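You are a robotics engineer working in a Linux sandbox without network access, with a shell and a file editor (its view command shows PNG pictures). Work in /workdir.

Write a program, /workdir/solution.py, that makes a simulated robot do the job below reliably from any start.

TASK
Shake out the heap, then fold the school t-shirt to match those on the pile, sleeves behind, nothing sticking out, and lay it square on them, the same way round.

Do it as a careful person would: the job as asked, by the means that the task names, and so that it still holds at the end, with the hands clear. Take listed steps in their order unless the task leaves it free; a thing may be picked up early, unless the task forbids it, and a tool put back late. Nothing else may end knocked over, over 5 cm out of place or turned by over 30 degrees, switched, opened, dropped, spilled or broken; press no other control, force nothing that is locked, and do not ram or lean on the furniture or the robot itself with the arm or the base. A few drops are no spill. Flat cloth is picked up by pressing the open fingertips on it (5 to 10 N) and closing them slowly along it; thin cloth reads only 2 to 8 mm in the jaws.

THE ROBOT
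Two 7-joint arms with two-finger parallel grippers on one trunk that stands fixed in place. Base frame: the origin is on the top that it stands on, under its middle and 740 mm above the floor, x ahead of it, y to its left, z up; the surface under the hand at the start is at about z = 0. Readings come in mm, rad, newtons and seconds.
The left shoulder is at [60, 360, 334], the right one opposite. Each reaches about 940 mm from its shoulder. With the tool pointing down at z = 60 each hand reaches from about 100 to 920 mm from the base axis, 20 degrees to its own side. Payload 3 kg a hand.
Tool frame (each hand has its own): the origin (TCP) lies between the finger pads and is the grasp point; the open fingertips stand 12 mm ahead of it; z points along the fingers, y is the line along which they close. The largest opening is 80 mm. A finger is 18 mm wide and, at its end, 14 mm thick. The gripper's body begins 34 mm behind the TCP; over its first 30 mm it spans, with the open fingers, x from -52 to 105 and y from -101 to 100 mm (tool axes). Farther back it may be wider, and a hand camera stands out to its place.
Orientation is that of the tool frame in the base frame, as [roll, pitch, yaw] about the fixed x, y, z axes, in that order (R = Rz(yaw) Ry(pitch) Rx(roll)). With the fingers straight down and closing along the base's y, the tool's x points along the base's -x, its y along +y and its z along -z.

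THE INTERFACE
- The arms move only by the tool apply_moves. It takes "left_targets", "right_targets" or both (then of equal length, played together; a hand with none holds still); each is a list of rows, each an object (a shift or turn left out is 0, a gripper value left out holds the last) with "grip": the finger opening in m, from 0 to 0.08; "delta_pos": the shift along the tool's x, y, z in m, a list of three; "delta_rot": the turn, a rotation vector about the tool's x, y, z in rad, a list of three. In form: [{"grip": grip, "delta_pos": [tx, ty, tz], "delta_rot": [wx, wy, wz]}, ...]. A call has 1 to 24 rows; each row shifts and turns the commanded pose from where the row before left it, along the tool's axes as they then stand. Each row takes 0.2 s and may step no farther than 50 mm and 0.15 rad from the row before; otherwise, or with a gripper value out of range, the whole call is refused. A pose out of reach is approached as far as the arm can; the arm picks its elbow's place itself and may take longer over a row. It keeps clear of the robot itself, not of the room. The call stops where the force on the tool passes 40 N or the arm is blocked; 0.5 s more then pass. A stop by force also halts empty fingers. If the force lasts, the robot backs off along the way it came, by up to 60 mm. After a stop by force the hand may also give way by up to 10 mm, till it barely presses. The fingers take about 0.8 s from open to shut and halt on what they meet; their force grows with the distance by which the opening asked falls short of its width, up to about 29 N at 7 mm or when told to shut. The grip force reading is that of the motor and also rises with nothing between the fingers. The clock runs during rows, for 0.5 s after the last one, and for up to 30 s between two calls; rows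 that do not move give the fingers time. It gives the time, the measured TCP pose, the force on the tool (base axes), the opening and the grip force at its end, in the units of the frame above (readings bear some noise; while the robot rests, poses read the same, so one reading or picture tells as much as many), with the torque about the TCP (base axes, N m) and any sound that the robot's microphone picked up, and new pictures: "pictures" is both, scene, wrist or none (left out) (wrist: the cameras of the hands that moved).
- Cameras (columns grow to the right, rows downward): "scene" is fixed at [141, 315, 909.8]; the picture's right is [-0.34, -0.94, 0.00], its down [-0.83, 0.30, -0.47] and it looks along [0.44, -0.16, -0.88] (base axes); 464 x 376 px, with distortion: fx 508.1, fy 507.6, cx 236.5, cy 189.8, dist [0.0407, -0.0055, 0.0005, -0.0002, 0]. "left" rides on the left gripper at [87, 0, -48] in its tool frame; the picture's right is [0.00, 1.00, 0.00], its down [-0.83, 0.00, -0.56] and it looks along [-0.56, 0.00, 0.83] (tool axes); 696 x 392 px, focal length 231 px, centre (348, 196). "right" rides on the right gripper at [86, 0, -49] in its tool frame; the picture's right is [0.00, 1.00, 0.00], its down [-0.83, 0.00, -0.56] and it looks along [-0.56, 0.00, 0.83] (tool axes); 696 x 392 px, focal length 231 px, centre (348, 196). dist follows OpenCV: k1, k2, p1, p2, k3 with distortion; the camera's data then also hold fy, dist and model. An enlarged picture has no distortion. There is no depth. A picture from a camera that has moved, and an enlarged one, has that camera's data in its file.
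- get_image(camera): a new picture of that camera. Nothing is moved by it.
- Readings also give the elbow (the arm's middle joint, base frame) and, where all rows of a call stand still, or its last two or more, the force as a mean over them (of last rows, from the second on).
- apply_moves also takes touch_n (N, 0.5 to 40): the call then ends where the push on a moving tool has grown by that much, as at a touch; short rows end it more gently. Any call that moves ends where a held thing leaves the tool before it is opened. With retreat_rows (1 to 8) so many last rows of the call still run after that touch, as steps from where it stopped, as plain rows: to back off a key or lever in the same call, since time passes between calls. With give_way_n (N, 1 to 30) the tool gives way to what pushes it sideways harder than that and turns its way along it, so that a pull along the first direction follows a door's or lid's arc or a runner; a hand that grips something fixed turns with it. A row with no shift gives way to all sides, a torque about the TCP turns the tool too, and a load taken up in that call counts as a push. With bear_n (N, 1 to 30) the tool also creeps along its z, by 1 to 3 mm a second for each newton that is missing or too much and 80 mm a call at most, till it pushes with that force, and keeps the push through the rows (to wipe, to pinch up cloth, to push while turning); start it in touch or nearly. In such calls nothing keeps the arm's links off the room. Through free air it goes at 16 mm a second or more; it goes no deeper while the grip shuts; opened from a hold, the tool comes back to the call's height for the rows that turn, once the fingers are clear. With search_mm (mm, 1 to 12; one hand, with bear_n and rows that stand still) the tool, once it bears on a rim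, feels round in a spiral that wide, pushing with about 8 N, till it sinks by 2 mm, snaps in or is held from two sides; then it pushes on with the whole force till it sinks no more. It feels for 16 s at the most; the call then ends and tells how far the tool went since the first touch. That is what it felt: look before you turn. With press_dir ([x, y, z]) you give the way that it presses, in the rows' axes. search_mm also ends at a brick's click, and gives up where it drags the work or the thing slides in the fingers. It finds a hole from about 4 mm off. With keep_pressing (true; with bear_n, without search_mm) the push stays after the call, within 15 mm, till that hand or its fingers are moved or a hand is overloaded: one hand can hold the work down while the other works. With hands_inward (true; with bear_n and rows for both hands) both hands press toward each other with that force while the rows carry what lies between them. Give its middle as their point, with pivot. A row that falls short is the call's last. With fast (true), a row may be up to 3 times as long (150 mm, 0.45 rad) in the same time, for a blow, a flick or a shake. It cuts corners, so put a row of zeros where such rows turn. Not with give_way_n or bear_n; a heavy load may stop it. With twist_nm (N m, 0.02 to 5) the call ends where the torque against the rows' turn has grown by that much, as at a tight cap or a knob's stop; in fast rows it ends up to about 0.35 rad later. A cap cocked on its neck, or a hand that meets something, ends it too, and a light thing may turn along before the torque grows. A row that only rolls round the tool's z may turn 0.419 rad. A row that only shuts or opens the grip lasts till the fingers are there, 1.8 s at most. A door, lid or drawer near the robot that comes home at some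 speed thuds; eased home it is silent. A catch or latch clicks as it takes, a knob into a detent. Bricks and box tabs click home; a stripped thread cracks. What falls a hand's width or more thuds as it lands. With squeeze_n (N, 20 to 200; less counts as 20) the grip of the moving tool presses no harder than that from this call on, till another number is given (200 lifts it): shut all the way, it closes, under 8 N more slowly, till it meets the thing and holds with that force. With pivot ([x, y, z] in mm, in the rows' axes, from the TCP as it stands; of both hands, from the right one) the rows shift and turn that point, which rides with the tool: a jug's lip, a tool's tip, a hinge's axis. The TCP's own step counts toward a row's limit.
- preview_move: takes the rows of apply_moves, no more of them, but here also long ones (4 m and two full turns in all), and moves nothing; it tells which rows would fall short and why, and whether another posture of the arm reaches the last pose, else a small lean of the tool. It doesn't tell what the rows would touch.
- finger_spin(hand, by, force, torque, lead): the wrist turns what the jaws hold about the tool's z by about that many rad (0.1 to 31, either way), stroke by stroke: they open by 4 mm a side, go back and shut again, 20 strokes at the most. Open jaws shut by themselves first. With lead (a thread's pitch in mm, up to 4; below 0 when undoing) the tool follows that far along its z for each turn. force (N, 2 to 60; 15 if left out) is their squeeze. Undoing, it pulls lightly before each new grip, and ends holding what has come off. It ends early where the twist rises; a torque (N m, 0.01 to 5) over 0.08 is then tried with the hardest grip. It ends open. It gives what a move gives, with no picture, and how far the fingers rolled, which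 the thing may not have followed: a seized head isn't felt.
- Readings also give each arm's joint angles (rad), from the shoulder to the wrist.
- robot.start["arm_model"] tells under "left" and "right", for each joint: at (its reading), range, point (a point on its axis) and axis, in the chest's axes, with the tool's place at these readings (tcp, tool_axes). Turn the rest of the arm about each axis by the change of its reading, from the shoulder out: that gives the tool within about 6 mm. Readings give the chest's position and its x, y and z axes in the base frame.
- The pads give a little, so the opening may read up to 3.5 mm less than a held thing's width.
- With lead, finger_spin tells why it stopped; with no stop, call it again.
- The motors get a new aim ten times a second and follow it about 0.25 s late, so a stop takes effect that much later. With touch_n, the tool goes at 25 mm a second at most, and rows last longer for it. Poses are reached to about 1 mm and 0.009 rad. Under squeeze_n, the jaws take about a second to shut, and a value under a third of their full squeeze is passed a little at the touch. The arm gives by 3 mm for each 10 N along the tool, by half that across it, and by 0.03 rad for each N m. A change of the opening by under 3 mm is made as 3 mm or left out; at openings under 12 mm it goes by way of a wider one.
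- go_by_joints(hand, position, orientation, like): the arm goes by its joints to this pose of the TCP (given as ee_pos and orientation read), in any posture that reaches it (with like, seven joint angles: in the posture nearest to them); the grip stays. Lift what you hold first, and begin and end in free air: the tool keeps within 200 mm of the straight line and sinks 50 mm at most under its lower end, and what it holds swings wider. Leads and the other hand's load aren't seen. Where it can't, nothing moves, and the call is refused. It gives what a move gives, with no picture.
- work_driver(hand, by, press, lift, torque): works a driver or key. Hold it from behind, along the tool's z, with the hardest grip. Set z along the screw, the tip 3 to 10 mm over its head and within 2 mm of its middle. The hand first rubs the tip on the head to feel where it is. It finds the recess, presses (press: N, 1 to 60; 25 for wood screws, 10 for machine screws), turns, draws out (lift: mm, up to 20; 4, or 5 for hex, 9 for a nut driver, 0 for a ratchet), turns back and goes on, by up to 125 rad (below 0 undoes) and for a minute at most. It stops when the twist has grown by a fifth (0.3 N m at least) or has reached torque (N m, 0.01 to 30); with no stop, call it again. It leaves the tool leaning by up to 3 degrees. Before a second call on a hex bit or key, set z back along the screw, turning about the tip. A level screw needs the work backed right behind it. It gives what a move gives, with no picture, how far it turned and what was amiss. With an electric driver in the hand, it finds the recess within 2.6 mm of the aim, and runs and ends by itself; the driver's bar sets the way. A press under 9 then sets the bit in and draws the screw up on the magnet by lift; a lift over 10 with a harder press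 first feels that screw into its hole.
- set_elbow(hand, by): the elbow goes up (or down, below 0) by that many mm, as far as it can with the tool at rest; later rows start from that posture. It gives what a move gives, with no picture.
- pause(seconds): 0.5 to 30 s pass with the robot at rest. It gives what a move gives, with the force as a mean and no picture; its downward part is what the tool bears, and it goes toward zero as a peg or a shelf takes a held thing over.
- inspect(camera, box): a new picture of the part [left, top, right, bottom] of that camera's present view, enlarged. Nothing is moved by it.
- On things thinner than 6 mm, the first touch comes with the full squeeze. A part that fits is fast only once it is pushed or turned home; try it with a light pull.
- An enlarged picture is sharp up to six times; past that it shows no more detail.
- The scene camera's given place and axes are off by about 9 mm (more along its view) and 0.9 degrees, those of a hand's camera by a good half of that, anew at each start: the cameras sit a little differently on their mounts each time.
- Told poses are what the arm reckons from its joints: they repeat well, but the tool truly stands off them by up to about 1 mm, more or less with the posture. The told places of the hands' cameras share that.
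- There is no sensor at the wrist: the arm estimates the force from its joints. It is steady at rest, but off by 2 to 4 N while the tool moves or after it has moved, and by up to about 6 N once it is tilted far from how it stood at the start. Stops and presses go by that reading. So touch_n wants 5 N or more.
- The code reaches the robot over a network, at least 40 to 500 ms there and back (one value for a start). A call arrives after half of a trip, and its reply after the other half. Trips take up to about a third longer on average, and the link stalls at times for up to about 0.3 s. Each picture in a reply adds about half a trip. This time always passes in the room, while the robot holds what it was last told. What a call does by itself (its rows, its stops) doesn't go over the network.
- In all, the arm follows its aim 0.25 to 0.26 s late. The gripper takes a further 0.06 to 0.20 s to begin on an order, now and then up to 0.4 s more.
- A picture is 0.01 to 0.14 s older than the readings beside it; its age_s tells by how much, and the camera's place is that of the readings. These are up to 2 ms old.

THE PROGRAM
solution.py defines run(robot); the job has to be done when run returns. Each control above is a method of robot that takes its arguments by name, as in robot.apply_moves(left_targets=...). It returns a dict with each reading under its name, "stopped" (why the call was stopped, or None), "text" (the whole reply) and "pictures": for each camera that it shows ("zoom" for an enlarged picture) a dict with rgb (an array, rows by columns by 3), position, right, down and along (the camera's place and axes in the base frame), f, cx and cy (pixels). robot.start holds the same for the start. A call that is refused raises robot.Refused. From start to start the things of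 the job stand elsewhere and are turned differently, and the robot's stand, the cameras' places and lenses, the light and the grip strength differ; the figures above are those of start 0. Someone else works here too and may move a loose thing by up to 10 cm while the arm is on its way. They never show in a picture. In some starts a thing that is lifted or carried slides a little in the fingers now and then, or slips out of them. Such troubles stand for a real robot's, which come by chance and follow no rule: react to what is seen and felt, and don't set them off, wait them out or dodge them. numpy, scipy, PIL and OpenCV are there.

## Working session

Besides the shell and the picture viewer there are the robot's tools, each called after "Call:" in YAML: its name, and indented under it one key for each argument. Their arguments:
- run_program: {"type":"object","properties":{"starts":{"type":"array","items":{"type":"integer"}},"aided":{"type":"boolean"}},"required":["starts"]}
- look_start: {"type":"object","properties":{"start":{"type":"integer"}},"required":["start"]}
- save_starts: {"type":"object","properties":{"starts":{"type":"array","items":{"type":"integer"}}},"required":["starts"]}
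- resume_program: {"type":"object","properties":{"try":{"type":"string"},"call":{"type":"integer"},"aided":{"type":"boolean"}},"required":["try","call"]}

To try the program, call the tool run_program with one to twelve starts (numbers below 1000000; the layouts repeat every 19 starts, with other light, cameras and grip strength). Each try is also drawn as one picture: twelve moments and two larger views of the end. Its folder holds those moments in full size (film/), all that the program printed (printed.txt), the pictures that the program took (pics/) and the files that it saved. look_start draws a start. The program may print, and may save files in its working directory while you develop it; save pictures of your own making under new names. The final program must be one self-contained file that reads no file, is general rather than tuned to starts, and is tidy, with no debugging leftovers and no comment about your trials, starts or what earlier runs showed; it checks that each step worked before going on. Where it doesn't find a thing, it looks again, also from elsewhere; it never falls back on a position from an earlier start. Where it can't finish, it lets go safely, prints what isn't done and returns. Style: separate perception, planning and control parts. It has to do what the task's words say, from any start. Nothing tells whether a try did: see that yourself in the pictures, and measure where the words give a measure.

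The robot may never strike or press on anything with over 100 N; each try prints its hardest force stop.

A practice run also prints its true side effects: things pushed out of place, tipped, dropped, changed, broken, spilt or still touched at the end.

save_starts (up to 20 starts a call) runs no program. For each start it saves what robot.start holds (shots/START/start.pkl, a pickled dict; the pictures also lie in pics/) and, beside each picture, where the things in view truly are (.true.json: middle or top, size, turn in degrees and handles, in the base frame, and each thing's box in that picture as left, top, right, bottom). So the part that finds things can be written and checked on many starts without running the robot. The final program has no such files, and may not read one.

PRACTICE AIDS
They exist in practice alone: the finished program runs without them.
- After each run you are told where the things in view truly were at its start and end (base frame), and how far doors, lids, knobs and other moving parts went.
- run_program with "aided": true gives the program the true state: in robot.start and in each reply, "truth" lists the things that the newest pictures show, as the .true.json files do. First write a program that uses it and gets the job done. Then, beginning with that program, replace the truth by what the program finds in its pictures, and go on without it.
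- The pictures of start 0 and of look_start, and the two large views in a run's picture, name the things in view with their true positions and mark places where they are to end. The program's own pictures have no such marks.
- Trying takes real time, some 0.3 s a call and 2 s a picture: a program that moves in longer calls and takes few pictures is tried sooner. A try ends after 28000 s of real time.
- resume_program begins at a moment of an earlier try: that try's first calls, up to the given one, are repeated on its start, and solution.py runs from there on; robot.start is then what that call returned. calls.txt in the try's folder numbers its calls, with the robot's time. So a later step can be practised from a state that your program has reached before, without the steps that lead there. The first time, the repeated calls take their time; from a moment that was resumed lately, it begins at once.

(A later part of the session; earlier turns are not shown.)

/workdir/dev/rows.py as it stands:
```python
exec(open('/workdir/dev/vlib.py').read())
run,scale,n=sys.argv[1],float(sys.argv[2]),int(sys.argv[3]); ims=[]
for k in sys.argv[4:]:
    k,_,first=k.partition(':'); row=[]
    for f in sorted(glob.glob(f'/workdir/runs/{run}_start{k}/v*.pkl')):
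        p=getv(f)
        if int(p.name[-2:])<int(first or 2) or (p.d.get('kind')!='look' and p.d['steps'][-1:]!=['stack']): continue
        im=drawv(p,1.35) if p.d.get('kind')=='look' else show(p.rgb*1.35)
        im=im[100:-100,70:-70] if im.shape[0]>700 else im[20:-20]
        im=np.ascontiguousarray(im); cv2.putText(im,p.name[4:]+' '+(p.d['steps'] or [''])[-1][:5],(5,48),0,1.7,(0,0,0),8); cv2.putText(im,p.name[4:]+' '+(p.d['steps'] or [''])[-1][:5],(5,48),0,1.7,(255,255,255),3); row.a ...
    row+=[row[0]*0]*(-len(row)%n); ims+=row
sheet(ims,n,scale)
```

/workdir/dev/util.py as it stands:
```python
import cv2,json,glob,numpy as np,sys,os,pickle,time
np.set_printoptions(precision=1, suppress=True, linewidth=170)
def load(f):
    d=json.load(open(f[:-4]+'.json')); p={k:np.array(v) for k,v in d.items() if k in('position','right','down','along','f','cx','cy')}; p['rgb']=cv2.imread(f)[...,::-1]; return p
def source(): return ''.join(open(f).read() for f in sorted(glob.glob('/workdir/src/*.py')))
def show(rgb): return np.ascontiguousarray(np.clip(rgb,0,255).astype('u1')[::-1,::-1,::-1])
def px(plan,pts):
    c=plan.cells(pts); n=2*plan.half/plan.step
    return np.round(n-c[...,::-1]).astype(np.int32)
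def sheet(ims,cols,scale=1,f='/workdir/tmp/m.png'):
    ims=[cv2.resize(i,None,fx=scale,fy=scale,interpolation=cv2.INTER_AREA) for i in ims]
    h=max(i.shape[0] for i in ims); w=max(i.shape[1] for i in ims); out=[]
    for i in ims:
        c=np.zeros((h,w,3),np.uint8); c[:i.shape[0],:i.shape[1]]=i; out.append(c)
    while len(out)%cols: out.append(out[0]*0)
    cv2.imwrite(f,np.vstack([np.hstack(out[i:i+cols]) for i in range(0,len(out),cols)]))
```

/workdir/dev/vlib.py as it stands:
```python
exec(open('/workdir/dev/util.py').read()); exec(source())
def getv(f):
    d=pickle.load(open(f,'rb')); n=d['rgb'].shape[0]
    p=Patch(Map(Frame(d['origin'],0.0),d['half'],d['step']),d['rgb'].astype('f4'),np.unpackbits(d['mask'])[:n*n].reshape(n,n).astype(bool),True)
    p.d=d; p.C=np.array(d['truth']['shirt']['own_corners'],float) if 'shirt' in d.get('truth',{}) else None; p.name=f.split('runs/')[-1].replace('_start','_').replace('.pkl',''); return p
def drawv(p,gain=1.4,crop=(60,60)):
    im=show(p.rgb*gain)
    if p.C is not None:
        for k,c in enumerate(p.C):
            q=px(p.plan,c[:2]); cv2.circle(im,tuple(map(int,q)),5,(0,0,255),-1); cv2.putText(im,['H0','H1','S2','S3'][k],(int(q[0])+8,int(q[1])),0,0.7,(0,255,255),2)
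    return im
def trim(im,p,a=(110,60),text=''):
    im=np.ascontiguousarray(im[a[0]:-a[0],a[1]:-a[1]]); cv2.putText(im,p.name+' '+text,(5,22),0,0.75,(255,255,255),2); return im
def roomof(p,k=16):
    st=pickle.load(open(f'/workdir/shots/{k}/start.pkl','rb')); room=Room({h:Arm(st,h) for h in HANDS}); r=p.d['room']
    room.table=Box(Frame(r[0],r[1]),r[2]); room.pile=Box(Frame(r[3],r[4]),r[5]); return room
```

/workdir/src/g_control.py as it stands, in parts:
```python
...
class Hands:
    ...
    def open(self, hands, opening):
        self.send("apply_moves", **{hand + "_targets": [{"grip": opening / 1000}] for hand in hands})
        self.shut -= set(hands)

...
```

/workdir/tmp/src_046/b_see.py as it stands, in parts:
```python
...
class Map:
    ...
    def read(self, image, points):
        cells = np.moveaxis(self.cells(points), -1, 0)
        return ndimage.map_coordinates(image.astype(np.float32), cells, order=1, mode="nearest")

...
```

Call:
run_program:
  starts: [0,2,4,5,6,8,12,14,15,16,17,18]
  aided: true

```text
start 0: the program ran to its end; ended at 473 s after 186 calls; force stops 0; side effects: none; picture: runs/048_start0/film.png
truly, at the start (base frame, mm): blue school t-shirt middle [548.0, 330.0, 32.0], its own corners (two of the hem, then the upper outer ends) [[473.0, 358.0, 1.0], [543.0, 336.0, 1.0], [553.0, 220.0, 1.0], [528.0, 423.0, 1.0]], the middle of its top edge [615.0, 276.0, 5.0], 21% lying open; dial middle [800.0, -140.0, 208.0], turned to 0.0 degrees (shut 0.0, open 355.0); kitchen timer middle [800.0, -140.0, 177.0], turned 0.0 degrees; empty can middle [970.0, -100.0, 219.0], turned 0.0 degrees
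truly, at the end (base frame, mm): blue school t-shirt middle [296.0, -467.0, 70.0], its own corners (two of the hem, then the upper outer ends) [[395.0, -483.0, 52.0], [332.0, -515.0, 72.0], [268.0, -553.0, 78.0], [305.0, -409.0, 60.0]], the middle of its top edge [360.0, -460.0, 56.0], 23% lying open; folded school t-shirt middle [316.0, -461.0, 39.0], turned -98.0 degrees; folded school t-shirt middle [315.0, -463.0, 18.0], turned -101.0 degrees; laundry board middle [314.0, -458.0, 4.0], turned -100.0 degrees
truly, parts that move: dial turns from 0 (shut) to 355 (open) degrees: 0 at the start, 0 to 0 on the way, 0 at the end; gadget drawer slides from 0 (shut) to 390 (open) mm: 0 at the start, 0 to 0 on the way, 0 at the end
Done: the shirt lies folded on the pile.

start 2: the program ran to its end; ended at 365 s after 160 calls; force stops 0; side effects: none; picture: runs/048_start2/film.png
truly, at the start (base frame, mm): blue school t-shirt middle [411.0, 501.0, 32.0], its own corners (two of the hem, then the upper outer ends) [[340.0, 465.0, 1.0], [403.0, 501.0, 1.0], [496.0, 430.0, 1.0], [330.0, 549.0, 1.0]], the middle of its top edge [497.0, 514.0, 5.0], 20% lying open; dial middle [750.0, 10.0, 208.0], turned to 0.0 degrees (shut 0.0, open 355.0); kitchen timer middle [750.0, 10.0, 177.0], turned 0.0 degrees; empty can middle [920.0, 50.0, 219.0], turned 0.0 degrees; kitchen scale middle [780.0, -250.0, 169.0], turned 0.0 degrees; kitchen scale tare button middle [835.0, -336.0, 179.0], slid to -0.0 (shut 0.0, open 2.0); gadget drawer middle [910.0, -95.0, -4.0], slid to 0.0 (shut 0.0, open 390.0)
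truly, at the end (base frame, mm): blue school t-shirt middle [463.0, 17.0, 6.0], its own corners (two of the hem, then the upper outer ends) [[421.0, 67.0, 2.0], [563.0, 261.0, 2.0], [271.0, 145.0, 5.0], [557.0, -239.0, 19.0]], the middle of its top edge [346.0, -101.0, 2.0], 67% lying open
truly, parts that move: dial turns from 0 (shut) to 355 (open) degrees: 0 at the start, 0 to 0 on the way, 0 at the end; kitchen scale tare button slides from 0 (shut) to 2 (open) mm: -0 at the start, -0 to -0 on the way, -0 at the end; gadget drawer slides from 0 (shut) to 390 (open) mm: 0 at the start, 0 to 0 on the way, 0 at the end
Not done: the shirt is not folded and on the pile

start 4: the program ran to its end; ended at 366 s after 156 calls; force stops 0; side effects: none; picture: runs/048_start4/film.png
truly, at the start (base frame, mm): blue school t-shirt middle [471.0, 475.0, 32.0], its own corners (two of the hem, then the upper outer ends) [[393.0, 460.0, 1.0], [464.0, 478.0, 1.0], [534.0, 385.0, 1.0], [406.0, 544.0, 1.0]], the middle of its top edge [557.0, 465.0, 5.0], 21% lying open; dial middle [750.0, 10.0, 208.0], turned to 0.0 degrees (shut 0.0, open 355.0); kitchen timer middle [750.0, 10.0, 177.0], turned 0.0 degrees; empty can middle [920.0, 50.0, 219.0], turned 0.0 degrees; kitchen scale middle [780.0, -250.0, 169.0], turned 0.0 degrees
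truly, at the end (base frame, mm): blue school t-shirt middle [335.0, 57.0, 5.0], its own corners (two of the hem, then the upper outer ends) [[531.0, 187.0, 3.0], [530.0, -93.0, 1.0], [244.0, -113.0, 1.0], [245.0, 188.0, 1.0]], the middle of its top edge [138.0, 74.0, 2.0], 87% lying open
truly, parts that move: dial turns from 0 (shut) to 355 (open) degrees: 0 at the start, 0 to 0 on the way, 0 at the end; gadget drawer slides from 0 (shut) to 390 (open) mm: 0 at the start, 0 to 0 on the way, 0 at the end; tub drawer slides from 0 (shut) to 390 (open) mm: 0 at the start, 0 to 0 on the way, 0 at the end
Not done: the shirt is not folded and on the pile

start 5: the program ran to its end; ended at 149 s after 81 calls; force stops 0; side effects: none; picture: runs/048_start5/film.png
truly, at the start (base frame, mm): blue school t-shirt middle [471.0, 402.0, 32.0], its own corners (two of the hem, then the upper outer ends) [[399.0, 368.0, 1.0], [463.0, 402.0, 1.0], [553.0, 328.0, 1.0], [391.0, 453.0, 1.0]], the middle of its top edge [557.0, 412.0, 5.0], 20% lying open; dial middle [800.0, -90.0, 208.0], turned to 0.0 degrees (shut 0.0, open 355.0); kitchen timer middle [800.0, -90.0, 177.0], turned 0.0 degrees; empty can middle [970.0, -50.0, 219.0], turned 0.0 degrees
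truly, at the end (base frame, mm): blue school t-shirt middle [471.0, 402.0, 32.0], its own corners (two of the hem, then the upper outer ends) [[399.0, 368.0, 1.0], [463.0, 402.0, 1.0], [553.0, 328.0, 1.0], [391.0, 453.0, 1.0]], the middle of its top edge [557.0, 412.0, 5.0], 20% lying open; folded school t-shirt middle [342.0, -382.0, 39.0], turned -94.0 degrees
truly, parts that move: dial turns from 0 (shut) to 355 (open) degrees: 0 at the start, 0 to 0 on the way, 0 at the end
Looking again: the shirt lies out of reach
Looking again: the shirt lies out of reach
Looking again: the shirt lies out of reach
Looking again: the shirt lies out of reach
Looking again: the shirt lies out of reach
Looking again: the shirt lies out of reach
Looking again: the shirt lies out of reach
Looking again: the shirt lies out of reach
Looking again: the shirt lies out of reach
Looking again: the shirt lies out of reach
Looking again: the shirt lies out of reach
Looking again: the shirt lies out of reach
Looking again: the shirt lies out of reach
Looking again: the shirt lies out of reach
Looking again: the shirt lies out of reach
Not done: the shirt is not folded and on the pile

start 6: the program ran to its end; ended at 129 s after 81 calls; force stops 0; side effects: none; picture: runs/048_start6/film.png
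truly, at the start (base frame, mm): blue school t-shirt middle [551.0, 421.0, 32.0], its own corners (two of the hem, then the upper outer ends) [[474.0, 437.0, 1.0], [546.0, 426.0, 1.0], [574.0, 313.0, 1.0], [518.0, 509.0, 1.0]], the middle of its top edge [627.0, 378.0, 5.0], 21% lying open; dial middle [800.0, -90.0, 208.0], turned to 0.0 degrees (shut 0.0, open 355.0); kitchen timer middle [800.0, -90.0, 177.0], turned 0.0 degrees
truly, at the end (base frame, mm): blue school t-shirt middle [551.0, 421.0, 32.0], its own corners (two of the hem, then the upper outer ends) [[474.0, 437.0, 1.0], [546.0, 426.0, 1.0], [574.0, 313.0, 1.0], [518.0, 509.0, 1.0]], the middle of its top edge [627.0, 378.0, 5.0], 21% lying open; folded school t-shirt middle [353.0, -395.0, 39.0], turned -77.0 degrees
truly, parts that move: dial turns from 0 (shut) to 355 (open) degrees: 0 at the start, 0 to 0 on the way, 0 at the end; kitchen scale tare button slides from 0 (shut) to 2 (open) mm: -0 at the start, -0 to -0 on the way, -0 at the end
Looking again: the shirt lies out of reach
Looking again: the shirt lies out of reach
Looking again: the shirt lies out of reach
Looking again: the shirt lies out of reach
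Looking again: the shirt lies out of reach
Looking again: the shirt lies out of reach
Looking again: the shirt lies out of reach
Looking again: the shirt lies out of reach
Looking again: the shirt lies out of reach
Looking again: the shirt lies out of reach
Looking again: the shirt lies out of reach
Looking again: the shirt lies out of reach
Looking again: the shirt lies out of reach
Looking again: the shirt lies out of reach
Looking again: the shirt lies out of reach
Not done: the shirt is not folded and on the pile

start 8: the program ran to its end; ended at 355 s after 155 calls; force stops 1, the hardest at 41 N; side effects: none; picture: runs/048_start8/film.png
truly, at the start (base frame, mm): blue school t-shirt middle [502.0, 271.0, 32.0], its own corners (two of the hem, then the upper outer ends) [[423.0, 277.0, 1.0], [496.0, 275.0, 1.0], [538.0, 166.0, 1.0], [459.0, 354.0, 1.0]], the middle of its top edge [582.0, 237.0, 5.0], 21% lying open; dial middle [750.0, -190.0, 208.0], turned to 0.0 degrees (shut 0.0, open 355.0); kitchen timer middle [750.0, -190.0, 177.0], turned 0.0 degrees; empty can middle [920.0, -150.0, 219.0], turned 0.0 degrees
truly, at the end (base frame, mm): blue school t-shirt middle [435.0, -146.0, 18.0], its own corners (two of the hem, then the upper outer ends) [[441.0, 1.0, 2.0], [450.0, -120.0, 6.0], [458.0, -135.0, 29.0], [482.0, 37.0, 9.0]], the middle of its top edge [457.0, -155.0, 1.0], 30% lying open; folded school t-shirt middle [306.0, -486.0, 39.0], turned -64.0 degrees; folded school t-shirt middle [303.0, -486.0, 18.0], turned -67.0 degrees; laundry board middle [302.0, -485.0, 4.0], turned -65.0 degrees
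truly, parts that move: dial turns from 0 (shut) to 355 (open) degrees: 0 at the start, 0 to 0 on the way, 0 at the end; gadget drawer slides from 0 (shut) to 390 (open) mm: 0 at the start, 0 to 0 on the way, 0 at the end; tub drawer slides from 0 (shut) to 390 (open) mm: 0 at the start, 0 to 0 on the way, 0 at the end
Looking again: stopped in row 4 (left hand): the force on the tool passed its limit at 41 N (the readings are from after the stop) (hand on the other arm); the commanded pose is now the measured one
Not done: the shirt is not folded and on the pile

start 12: the program ran to its end; ended at 433 s after 189 calls; force stops 0; side effects: none; picture: runs/048_start12/film.png
truly, at the start (base frame, mm): blue school t-shirt middle [495.0, 309.0, 32.0], its own corners (two of the hem, then the upper outer ends) [[416.0, 304.0, 1.0], [488.0, 313.0, 1.0], [545.0, 211.0, 1.0], [439.0, 386.0, 1.0]], the middle of its top edge [579.0, 288.0, 5.0], 20% lying open; dial middle [750.0, -190.0, 208.0], turned to 0.0 degrees (shut 0.0, open 355.0)
truly, at the end (base frame, mm): blue school t-shirt middle [288.0, -481.0, 68.0], its own corners (two of the hem, then the upper outer ends) [[394.0, -467.0, 59.0], [340.0, -542.0, 62.0], [315.0, -528.0, 57.0], [288.0, -414.0, 61.0]], the middle of its top edge [381.0, -484.0, 55.0], 23% lying open; folded school t-shirt middle [302.0, -493.0, 39.0], turned -99.0 degrees; folded school t-shirt middle [301.0, -494.0, 18.0], turned -102.0 degrees; laundry board middle [300.0, -489.0, 4.0], turned -101.0 degrees
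truly, parts that move: dial turns from 0 (shut) to 355 (open) degrees: 0 at the start, 0 to 0 on the way, 0 at the end; gadget drawer slides from 0 (shut) to 390 (open) mm: 0 at the start, 0 to 0 on the way, 0 at the end; tub drawer slides from 0 (shut) to 390 (open) mm: 0 at the start, 0 to 0 on the way, 0 at the end
Not done: print off centre

start 14: the program ran to its end; ended at 130 s after 81 calls; force stops 0; side effects: none; picture: runs/048_start14/film.png
truly, at the start (base frame, mm): blue school t-shirt middle [554.0, 362.0, 32.0], its own corners (two of the hem, then the upper outer ends) [[475.0, 361.0, 1.0], [548.0, 366.0, 1.0], [599.0, 261.0, 1.0], [503.0, 442.0, 1.0]], the middle of its top edge [637.0, 336.0, 5.0], 21% lying open; dial middle [800.0, -140.0, 208.0], turned to 0.0 degrees (shut 0.0, open 355.0); kitchen timer middle [800.0, -140.0, 177.0], turned 0.0 degrees
truly, at the end (base frame, mm): blue school t-shirt middle [554.0, 362.0, 32.0], its own corners (two of the hem, then the upper outer ends) [[475.0, 361.0, 1.0], [548.0, 366.0, 1.0], [599.0, 261.0, 1.0], [503.0, 442.0, 1.0]], the middle of its top edge [637.0, 336.0, 5.0], 21% lying open; folded school t-shirt middle [318.0, -439.0, 39.0], turned -119.0 degrees; folded school t-shirt middle [316.0, -430.0, 18.0], turned -122.0 degrees
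truly, parts that move: dial turns from 0 (shut) to 355 (open) degrees: 0 at the start, 0 to 0 on the way, 0 at the end
Looking again: the shirt lies out of reach
Looking again: the shirt lies out of reach
Looking again: the shirt lies out of reach
Looking again: the shirt lies out of reach
Looking again: the shirt lies out of reach
Looking again: the shirt lies out of reach
Looking again: the shirt lies out of reach
Looking again: the shirt lies out of reach
Looking again: the shirt lies out of reach
Looking again: the shirt lies out of reach
Looking again: the shirt lies out of reach
Looking again: the shirt lies out of reach
Looking again: the shirt lies out of reach
Looking again: the shirt lies out of reach
Looking again: the shirt lies out of reach
Not done: the shirt is not folded and on the pile

start 15: the program ran to its end; ended at 571 s after 237 calls; force stops 0; side effects: none; picture: runs/048_start15/film.png
truly, at the start (base frame, mm): blue school t-shirt middle [494.0, 278.0, 32.0], its own corners (two of the hem, then the upper outer ends) [[416.0, 291.0, 1.0], [488.0, 283.0, 1.0], [521.0, 171.0, 1.0], [457.0, 365.0, 1.0]], the middle of its top edge [571.0, 238.0, 5.0], 20% lying open; dial middle [750.0, -190.0, 208.0], turned to 0.0 degrees (shut 0.0, open 355.0); kitchen timer middle [750.0, -190.0, 177.0], turned 0.0 degrees; empty can middle [920.0, -150.0, 219.0], turned 0.0 degrees
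truly, at the end (base frame, mm): blue school t-shirt middle [391.0, -57.0, 11.0], its own corners (two of the hem, then the upper outer ends) [[439.0, 102.0, 1.0], [284.0, 168.0, 9.0], [430.0, -24.0, 5.0], [472.0, -126.0, 14.0]], the middle of its top edge [373.0, -241.0, 2.0], 49% lying open; folded school t-shirt middle [307.0, -518.0, 39.0], turned -80.0 degrees; folded school t-shirt middle [307.0, -508.0, 18.0], turned -83.0 degrees; laundry board middle [304.0, -515.0, 4.0], turned -81.0 degrees
truly, parts that move: dial turns from 0 (shut) to 355 (open) degrees: 0 at the start, 0 to 0 on the way, 0 at the end; kitchen scale tare button slides from 0 (shut) to 2 (open) mm: -0 at the start, -0 to -0 on the way, -0 at the end; gadget drawer slides from 0 (shut) to 390 (open) mm: 0 at the start, 0 to 0 on the way, 0 at the end; tub drawer slides from 0 (shut) to 390 (open) mm: 0 at the start, 0 to 0 on the way, 0 at the end
Looking again: a hand fell short of its way
Not done: the shirt is not folded and on the pile

start 16: the program ran to its end; ended at 374 s after 155 calls; force stops 0; side effects: none; picture: runs/048_start16/film.png
truly, at the start (base frame, mm): blue school t-shirt middle [557.0, 304.0, 32.0], its own corners (two of the hem, then the upper outer ends) [[479.0, 316.0, 1.0], [551.0, 309.0, 1.0], [585.0, 198.0, 1.0], [519.0, 391.0, 1.0]], the middle of its top edge [634.0, 265.0, 5.0], 21% lying open; dial middle [800.0, -140.0, 208.0], turned to 0.0 degrees (shut 0.0, open 355.0); kitchen timer middle [800.0, -140.0, 177.0], turned 0.0 degrees
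truly, at the end (base frame, mm): blue school t-shirt middle [310.0, -471.0, 68.0], its own corners (two of the hem, then the upper outer ends) [[416.0, -437.0, 57.0], [365.0, -501.0, 61.0], [321.0, -549.0, 69.0], [310.0, -471.0, 68.0]], the middle of its top edge [399.0, -483.0, 52.0], 23% lying open; folded school t-shirt middle [315.0, -460.0, 39.0], turned -97.0 degrees; folded school t-shirt middle [313.0, -463.0, 18.0], turned -100.0 degrees; laundry board middle [312.0, -457.0, 4.0], turned -99.0 degrees
truly, parts that move: dial turns from 0 (shut) to 355 (open) degrees: 0 at the start, 0 to 0 on the way, 0 at the end; gadget drawer slides from 0 (shut) to 390 (open) mm: 0 at the start, 0 to 0 on the way, 0 at the end; tub drawer slides from 0 (shut) to 390 (open) mm: 0 at the start, 0 to 0 on the way, 0 at the end
Done: the shirt lies folded on the pile.

start 17: the program ran to its end; ended at 39 s after 21 calls; force stops 0; side effects: none; picture: runs/048_start17/film.png
truly, at the start (base frame, mm): blue school t-shirt middle [490.0, 254.0, 32.0], its own corners (two of the hem, then the upper outer ends) [[416.0, 283.0, 1.0], [485.0, 260.0, 1.0], [493.0, 144.0, 1.0], [472.0, 347.0, 1.0]], the middle of its top edge [556.0, 198.0, 5.0], 20% lying open; dial middle [750.0, -190.0, 208.0], turned to 0.0 degrees (shut 0.0, open 355.0); kitchen timer middle [750.0, -190.0, 177.0], turned 0.0 degrees; empty can middle [920.0, -150.0, 219.0], turned 0.0 degrees
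truly, at the end (base frame, mm): blue school t-shirt middle [490.0, 254.0, 32.0], its own corners (two of the hem, then the upper outer ends) [[416.0, 283.0, 1.0], [485.0, 260.0, 1.0], [493.0, 144.0, 1.0], [472.0, 347.0, 1.0]], the middle of its top edge [556.0, 198.0, 5.0], 20% lying open; folded school t-shirt middle [266.0, -524.0, 39.0], turned -97.0 degrees; folded school t-shirt middle [264.0, -526.0, 18.0], turned -100.0 degrees; laundry board middle [264.0, -520.0, 4.0], turned -99.0 degrees
truly, parts that move: dial turns from 0 (shut) to 355 (open) degrees: 0 at the start, 0 to 0 on the way, 0 at the end
Not done: no room on the table to lay the shirt out

start 18: the program ran to its end; ended at 359 s after 142 calls; force stops 0; side effects: none; picture: runs/048_start18/film.png
truly, at the start (base frame, mm): blue school t-shirt middle [538.0, 302.0, 32.0], its own corners (two of the hem, then the upper outer ends) [[458.0, 302.0, 1.0], [531.0, 306.0, 1.0], [582.0, 201.0, 1.0], [487.0, 382.0, 1.0]], the middle of its top edge [620.0, 275.0, 5.0], 21% lying open; dial middle [800.0, -140.0, 208.0], turned to 0.0 degrees (shut 0.0, open 355.0); kitchen timer middle [800.0, -140.0, 177.0], turned 0.0 degrees
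truly, at the end (base frame, mm): blue school t-shirt middle [412.0, 37.0, 12.0], its own corners (two of the hem, then the upper outer ends) [[363.0, 260.0, 2.0], [446.0, 32.0, 2.0], [436.0, -231.0, 14.0], [371.0, 249.0, 11.0]], the middle of its top edge [496.0, 23.0, 2.0], 38% lying open; folded school t-shirt middle [315.0, -414.0, 39.0], turned -84.0 degrees; folded school t-shirt middle [315.0, -408.0, 18.0], turned -87.0 degrees
truly, parts that move: dial turns from 0 (shut) to 355 (open) degrees: 0 at the start, 0 to 0 on the way, 0 at the end; gadget drawer slides from 0 (shut) to 390 (open) mm: 0 at the start, 0 to 0 on the way, 0 at the end
Not done: the shirt is not folded and on the pile
```

```bash
cd /workdir; python3 dev/rows.py 048 0.24 12 0 12 16 15
```

```text
(no output)
```

View /workdir/tmp/m.png

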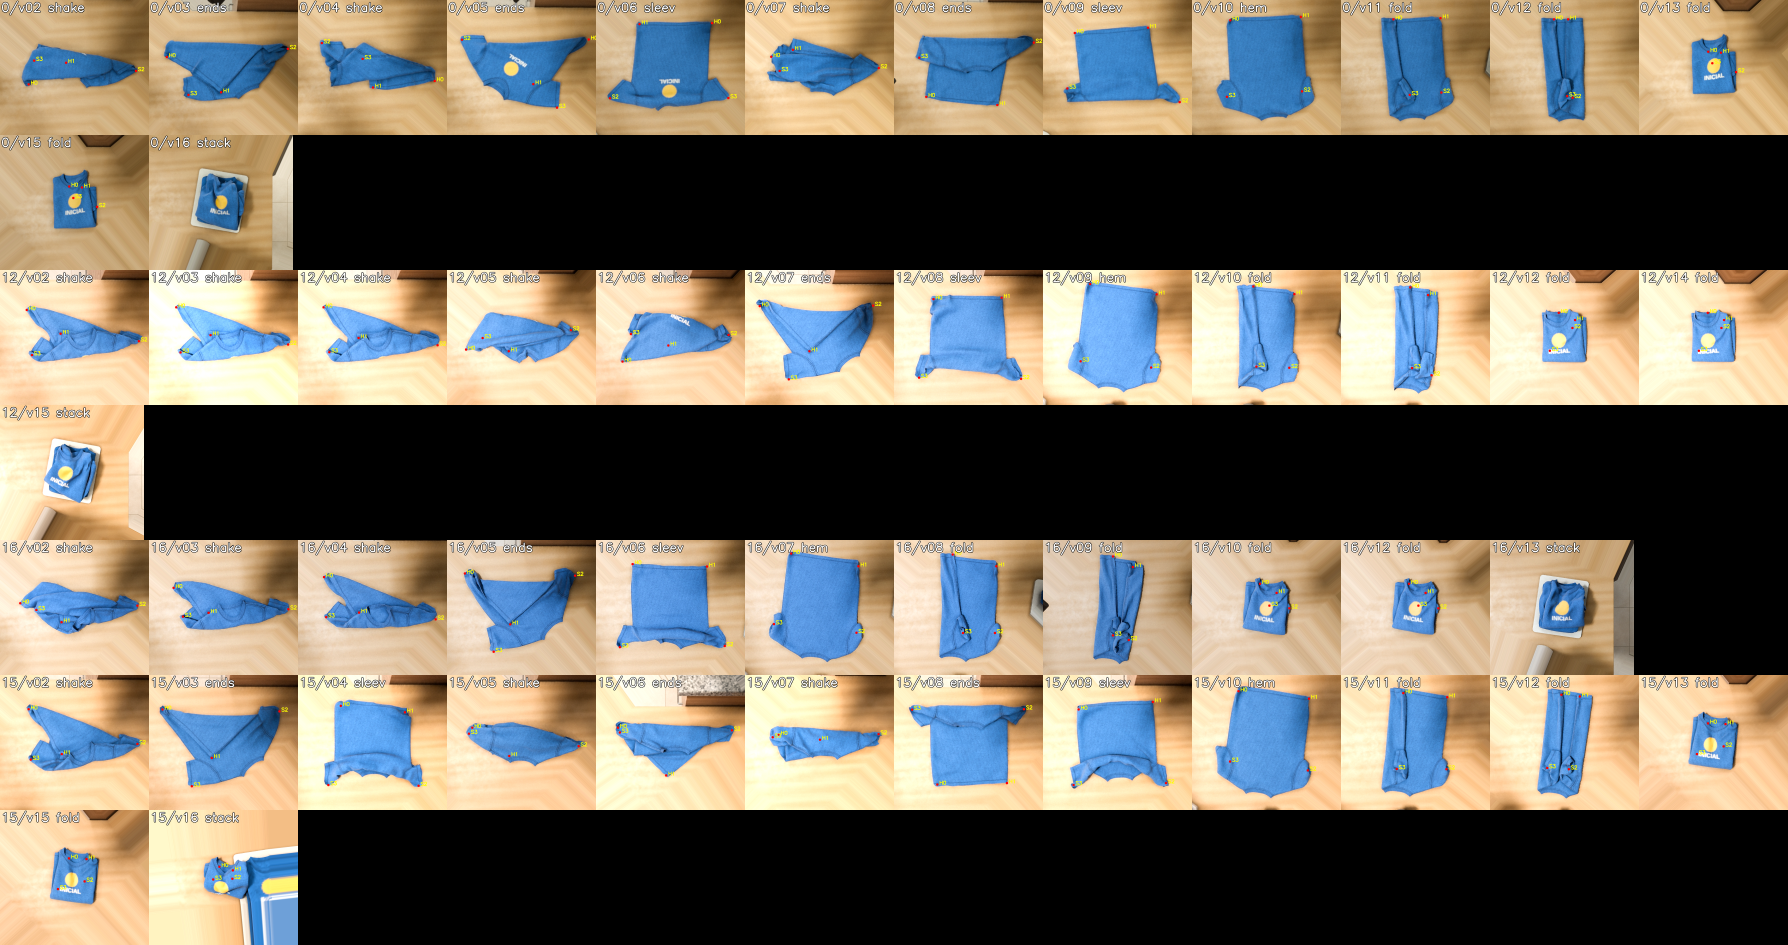

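```bash
cd /workdir; python3 - <<'E'
exec(open('/workdir/dev/vlib.py').read())
ims=[]
for k,a,b in ((0,15,16),(12,14,15),(16,12,13),(15,15,16)):
    for v in (a,b):
        p=getv(f'/workdir/runs/048_start{k}/v{v:02d}.pkl'); im=show(p.rgb*1.2); n=im.shape[0]//2; ims.append(im[n-160:n+160,n-140:n+140])
sheet(ims,4,1.5)
E
for k in 0 12 16 15; do echo == $k; grep -n "PACKET\|PREVIEW\|fall short\|every row" runs/048_start$k/log.txt | tail -6 | cut -c1-330; done; grep -A22 PREVIEW runs/048_start15/log.txt | cut -c1-300 | tail -32
```

```text
== 0
187:   PACKET [480.  -10.9] 7.8 [231.7 185.5] excess 11 disc [ 3.1 -1.1] fill 0.90 []
191:   PACKET [ 312.9 -458.8] -8.6 [213.5 177.6] excess 4 disc [-13.3   1.4] fill 0.96 []
195:   PACKET [479.5 -10.9] 7.6 [227.8 182.6] excess 10 disc [ 2.4 -0.8] fill 0.91 []
198:    every row is in reach
199:   PREVIEW True {'left': ([515.79, 63.91, 23.0, -0.72, 0.0], [278.6, -383.59, 240.4, -1.0, -0.45]), 'right': ([546.13, -71.83, 23.0, 2.43, 0.0], [252.04, -519.73, 235.0, 2.14, 0.0])}
211:   PACKET [ 308. -464.] -7.9 [213.2 189.5] excess 5 disc [-1.3  0.1] fill 0.92 []
== 12
185:   PACKET [439.4 -50.8] 1.3 [210.7 181.6] excess 7 disc [-14.9  24.3] fill 0.97 ['print off centre']
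189:   PACKET [ 300.7 -490.6] -9.4 [214.1 177.7] excess 4 disc [-13.5   1.5] fill 0.96 []
193:   PACKET [439. -51.] 1.4 [207.3 178.7] excess 7 disc [-15.3  24. ] fill 0.97 ['print off centre']
197:    every row is in reach
198:   PREVIEW True {'left': ([485.02, 17.48, 23.0, -2.27, 0.0], [251.23, -414.11, 242.2, -2.46, -0.6]), 'right': ([476.36, -117.51, 23.0, 0.87, 0.0], [235.11, -548.01, 239.8, 0.69, 0.4])}
210:   PACKET [ 295.8 -488.1] -14.6 [214.4 186.7] excess 10 disc [-10.3  23.5] fill 0.92 ['print off centre']
== 16
150:   PACKET [439.7 -44.2] -3.6 [219.2 184.6] excess 10 disc [-5.9 -0.2] fill 0.94 []
154:   PACKET [ 313.8 -459.4] -7.2 [214.  177.8] excess 4 disc [-13.5   1.5] fill 0.96 []
158:   PACKET [439.5 -44.3] -3.7 [215.7 181.6] excess 10 disc [-5.9 -0.5] fill 0.94 []
161:    every row is in reach
162:   PREVIEW True {'left': ([483.75, 21.79, 23.0, -0.92, 0.0], [271.69, -384.77, 240.4, -0.98, -0.45]), 'right': ([486.79, -116.28, 23.0, 2.23, 0.0], [248.42, -520.5, 235.0, 2.17, 0.0])}
174:   PACKET [ 312.7 -463.2] -3.5 [207.6 189.1] excess 8 disc [-4.9 -1.8] fill 0.93 []
== 15
236:    left hand would fall short: row 8, 9 (row 8: the arm would meet the other arm; short by 33.0 mm and 0.035 rad; another posture of the arm reaches the last pose)
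237:   PREVIEW False {'left': ([469.93, 29.55, 23.0, -0.96, 0.0], [262.82, -457.0, 238.0, -0.67, -0.25]), 'right': ([467.17, -109.78, 23.0, 2.19, 0.0], [281.18, -594.75, 237.4, 2.47, 0.2])}
238:    left hand would fall short: row 9 (row 9: the arm would meet the other arm; short by 68.0 mm and 0.052 rad; another posture of the arm reaches the last pose)
239:   PREVIEW False {'left': ([469.93, 29.55, 23.0, -1.16, 0.0], [240.17, -461.02, 238.0, -0.87, -0.25]), 'right': ([467.17, -109.78, 23.0, 1.99, 0.0], [258.54, -598.77, 237.4, 2.27, 0.2])}
241:    every row is in reach
242:   PREVIEW True {'left': ([481.87, 28.28, 23.0, -2.4, 0.0], [256.91, -458.05, 238.0, -2.12, -0.25]), 'right': ([455.24, -108.51, 23.0, 0.74, 0.0], [287.09, -593.7, 237.4, 1.03, 0.2])}
    left hand would fall short: row 9 (row 9: the arm would meet the other arm; short by 24.0 mm and 0.017 rad; another posture of the arm reaches the last pose)
   PREVIEW False {'left': ([481.87, 28.28, 23.0, -2.2, 0.0], [256.91, -458.05, 242.2, -1.92, -0.6]), 'right': ([455.24, -108.51, 23.0, 0.94, 0.0], [287.09, -593.7, 239.8, 1.23, 0.4])}
#202 apply  t=493/1341 l:[492  44  98] F[0 1 0] w80.1 q r:[ 445 -125   98] F[-1 -1  0] w79.9 q 
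    left hand would fall short: row 8, 9 (row 8: the arm would meet the other arm; short by 33.0 mm and 0.035 rad; another posture of the arm reaches the last pose)
   PREVIEW False {'left': ([469.93, 29.55, 23.0, -0.96, 0.0], [262.82, -457.0, 238.0, -0.67, -0.25]), 'right': ([467.17, -109.78, 23.0, 2.19, 0.0], [281.18, -594.75, 237.4, 2.47, 0.2])}
    left hand would fall short: row 9 (row 9: the arm would meet the other arm; short by 68.0 mm and 0.052 rad; another posture of the arm reaches the last pose)
   PREVIEW False {'left': ([469.93, 29.55, 23.0, -1.16, 0.0], [240.17, -461.02, 238.0, -0.87, -0.25]), 'right': ([467.17, -109.78, 23.0, 1.99, 0.0], [258.54, -598.77, 237.4, 2.27, 0.2])}
#205 apply  t=498/1348 l:[463  49  98] F[1 0 1] w80.1 q r:[ 474 -129   98] F[0 0 0] w79.9 q 
    every row is in reach
   PREVIEW True {'left': ([481.87, 28.28, 23.0, -2.4, 0.0], [256.91, -458.05, 238.0, -2.12, -0.25]), 'right': ([455.24, -108.51, 23.0, 0.74, 0.0], [287.09, -593.7, 237.4, 1.03, 0.2])}
#207 apply  t=499/1351 l:[464  49  98] F[1 0 1] w53.9 q r:[ 474 -128   98] F[0 0 0] w53.9 q 
#208 apply  t=500/1354 l:[463  48  29] F[1 0 1] w53.9 q r:[ 474 -129   29] F[0 1 0] w53.9 q 
#209 apply ['bear_n'] t=503/1370 l:[482  27  21] F[0 2 4] w1.8 q r:[ 454 -108   20] F[ 1 -2  5] w3.7 q 
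#210 apply  t=508/1398 l:[ 324 -263  239] F[1 0 0] w1.8 q[ 0.3  0.6  1.   1.8 -0.7  0.8 -0.6] r:[ 327 -424  238] F[1 1 0] w3.7 q[-0.2 -0.6 -0.1  2.9 -0.1  1.1 -1.1]  left hand out of reach, approached as far as the arm can: row 15 (row 15: the arm would meet the other arm; short by 26.0 mm and 0.017
PRINT Looking again: a hand fell short of its way
#211 apply  t=509/1408 l:[ 324 -263   45] F[1 0 1] w1.8 q r:[ 327 -423   96] F[-2  1  0] w3.7 q 
#212 apply  t=511/1416 l:[ 324 -263   45] F[1 0 1] w49.9 q r:[ 327 -423   96] F[-2  0  0] w49.5 q 
#213 apply  t=513/1426 l:[ 326 -264  120] F[2 1 1] w49.9 q r:[ 328 -423  171] F[ 0 -1 -1] w49.5 q 
#214 apply  t=519/1429 l:[ 365 -223  373] F[1 0 0] w80.1 q[ 0.1  0.4  1.2  1.8 -0.5  1.  -0.7] r:[ 351 -604  420] F[-1  0  0] w79.6 q 
#215 apply  t=524/1433 l:[351 604 423] F[ 2 -1  0] w80.1 q r:[ 381 -577  420] F[ 0 -1  0] w79.6 q 
#216 apply  t=528/1435 l:[352 604 423] F[ 2 -1  0] w80.1 q r:[452  -7 439] F[-1 -1  1] w79.6 q 
#218 apply  t=531/1439 l:[351 605 420] F[2 0 0] w80.1 q r:[ 372 -325  470] F[-1 -1  0] w79.6 q 
LOOK v16 look(10,) call 220 t=531 after ['stack'] area 17192
   shirt [[374.0, -325.0, 31.0], [359.0, -381.0, 46.0], [324.0, -379.0, 25.0], [321.0, -299.0, 13.0]] neck [376.0, -360.0, 18.0] open 0.16 top 96.0 c [319.0, -349.0, 34.0] [('top', [307.0, -518.0], None), ('low', [307.0, -508.0], None)]
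#221 apply  t=537/1446 l:[351 605 420] F[2 2 0] w80.1 q r:[ 385 -276   90] F[-1  1  0] w39.6 q 
#222 apply  t=538/1451 r:[ 385 -275   25] F[-3  2 19] w39.6 q 
#223 apply ['bear_n'] t=540/1472 r:[ 370 -288   27] F[2 1 7] w0.0 q 
#224 apply  t=541/1479 r:[ 369 -288   33] F[0 0 0] w0.0 q 
#225 apply  t=543/1494 r:[ 369 -289   32] F[0 1 1] w39.8 q 
#226 apply  t=545/1504 r:[ 368 -289  108] F[0 0 0] w40.0 q 
#227 apply  t=546/1511 r:[ 379 -280   23] F[-1  0  7] w40.0 q 
#228 apply ['bear_n'] t=548/1531 r:[ 364 -293   23] F[1 1 5] w2.2 q 
```

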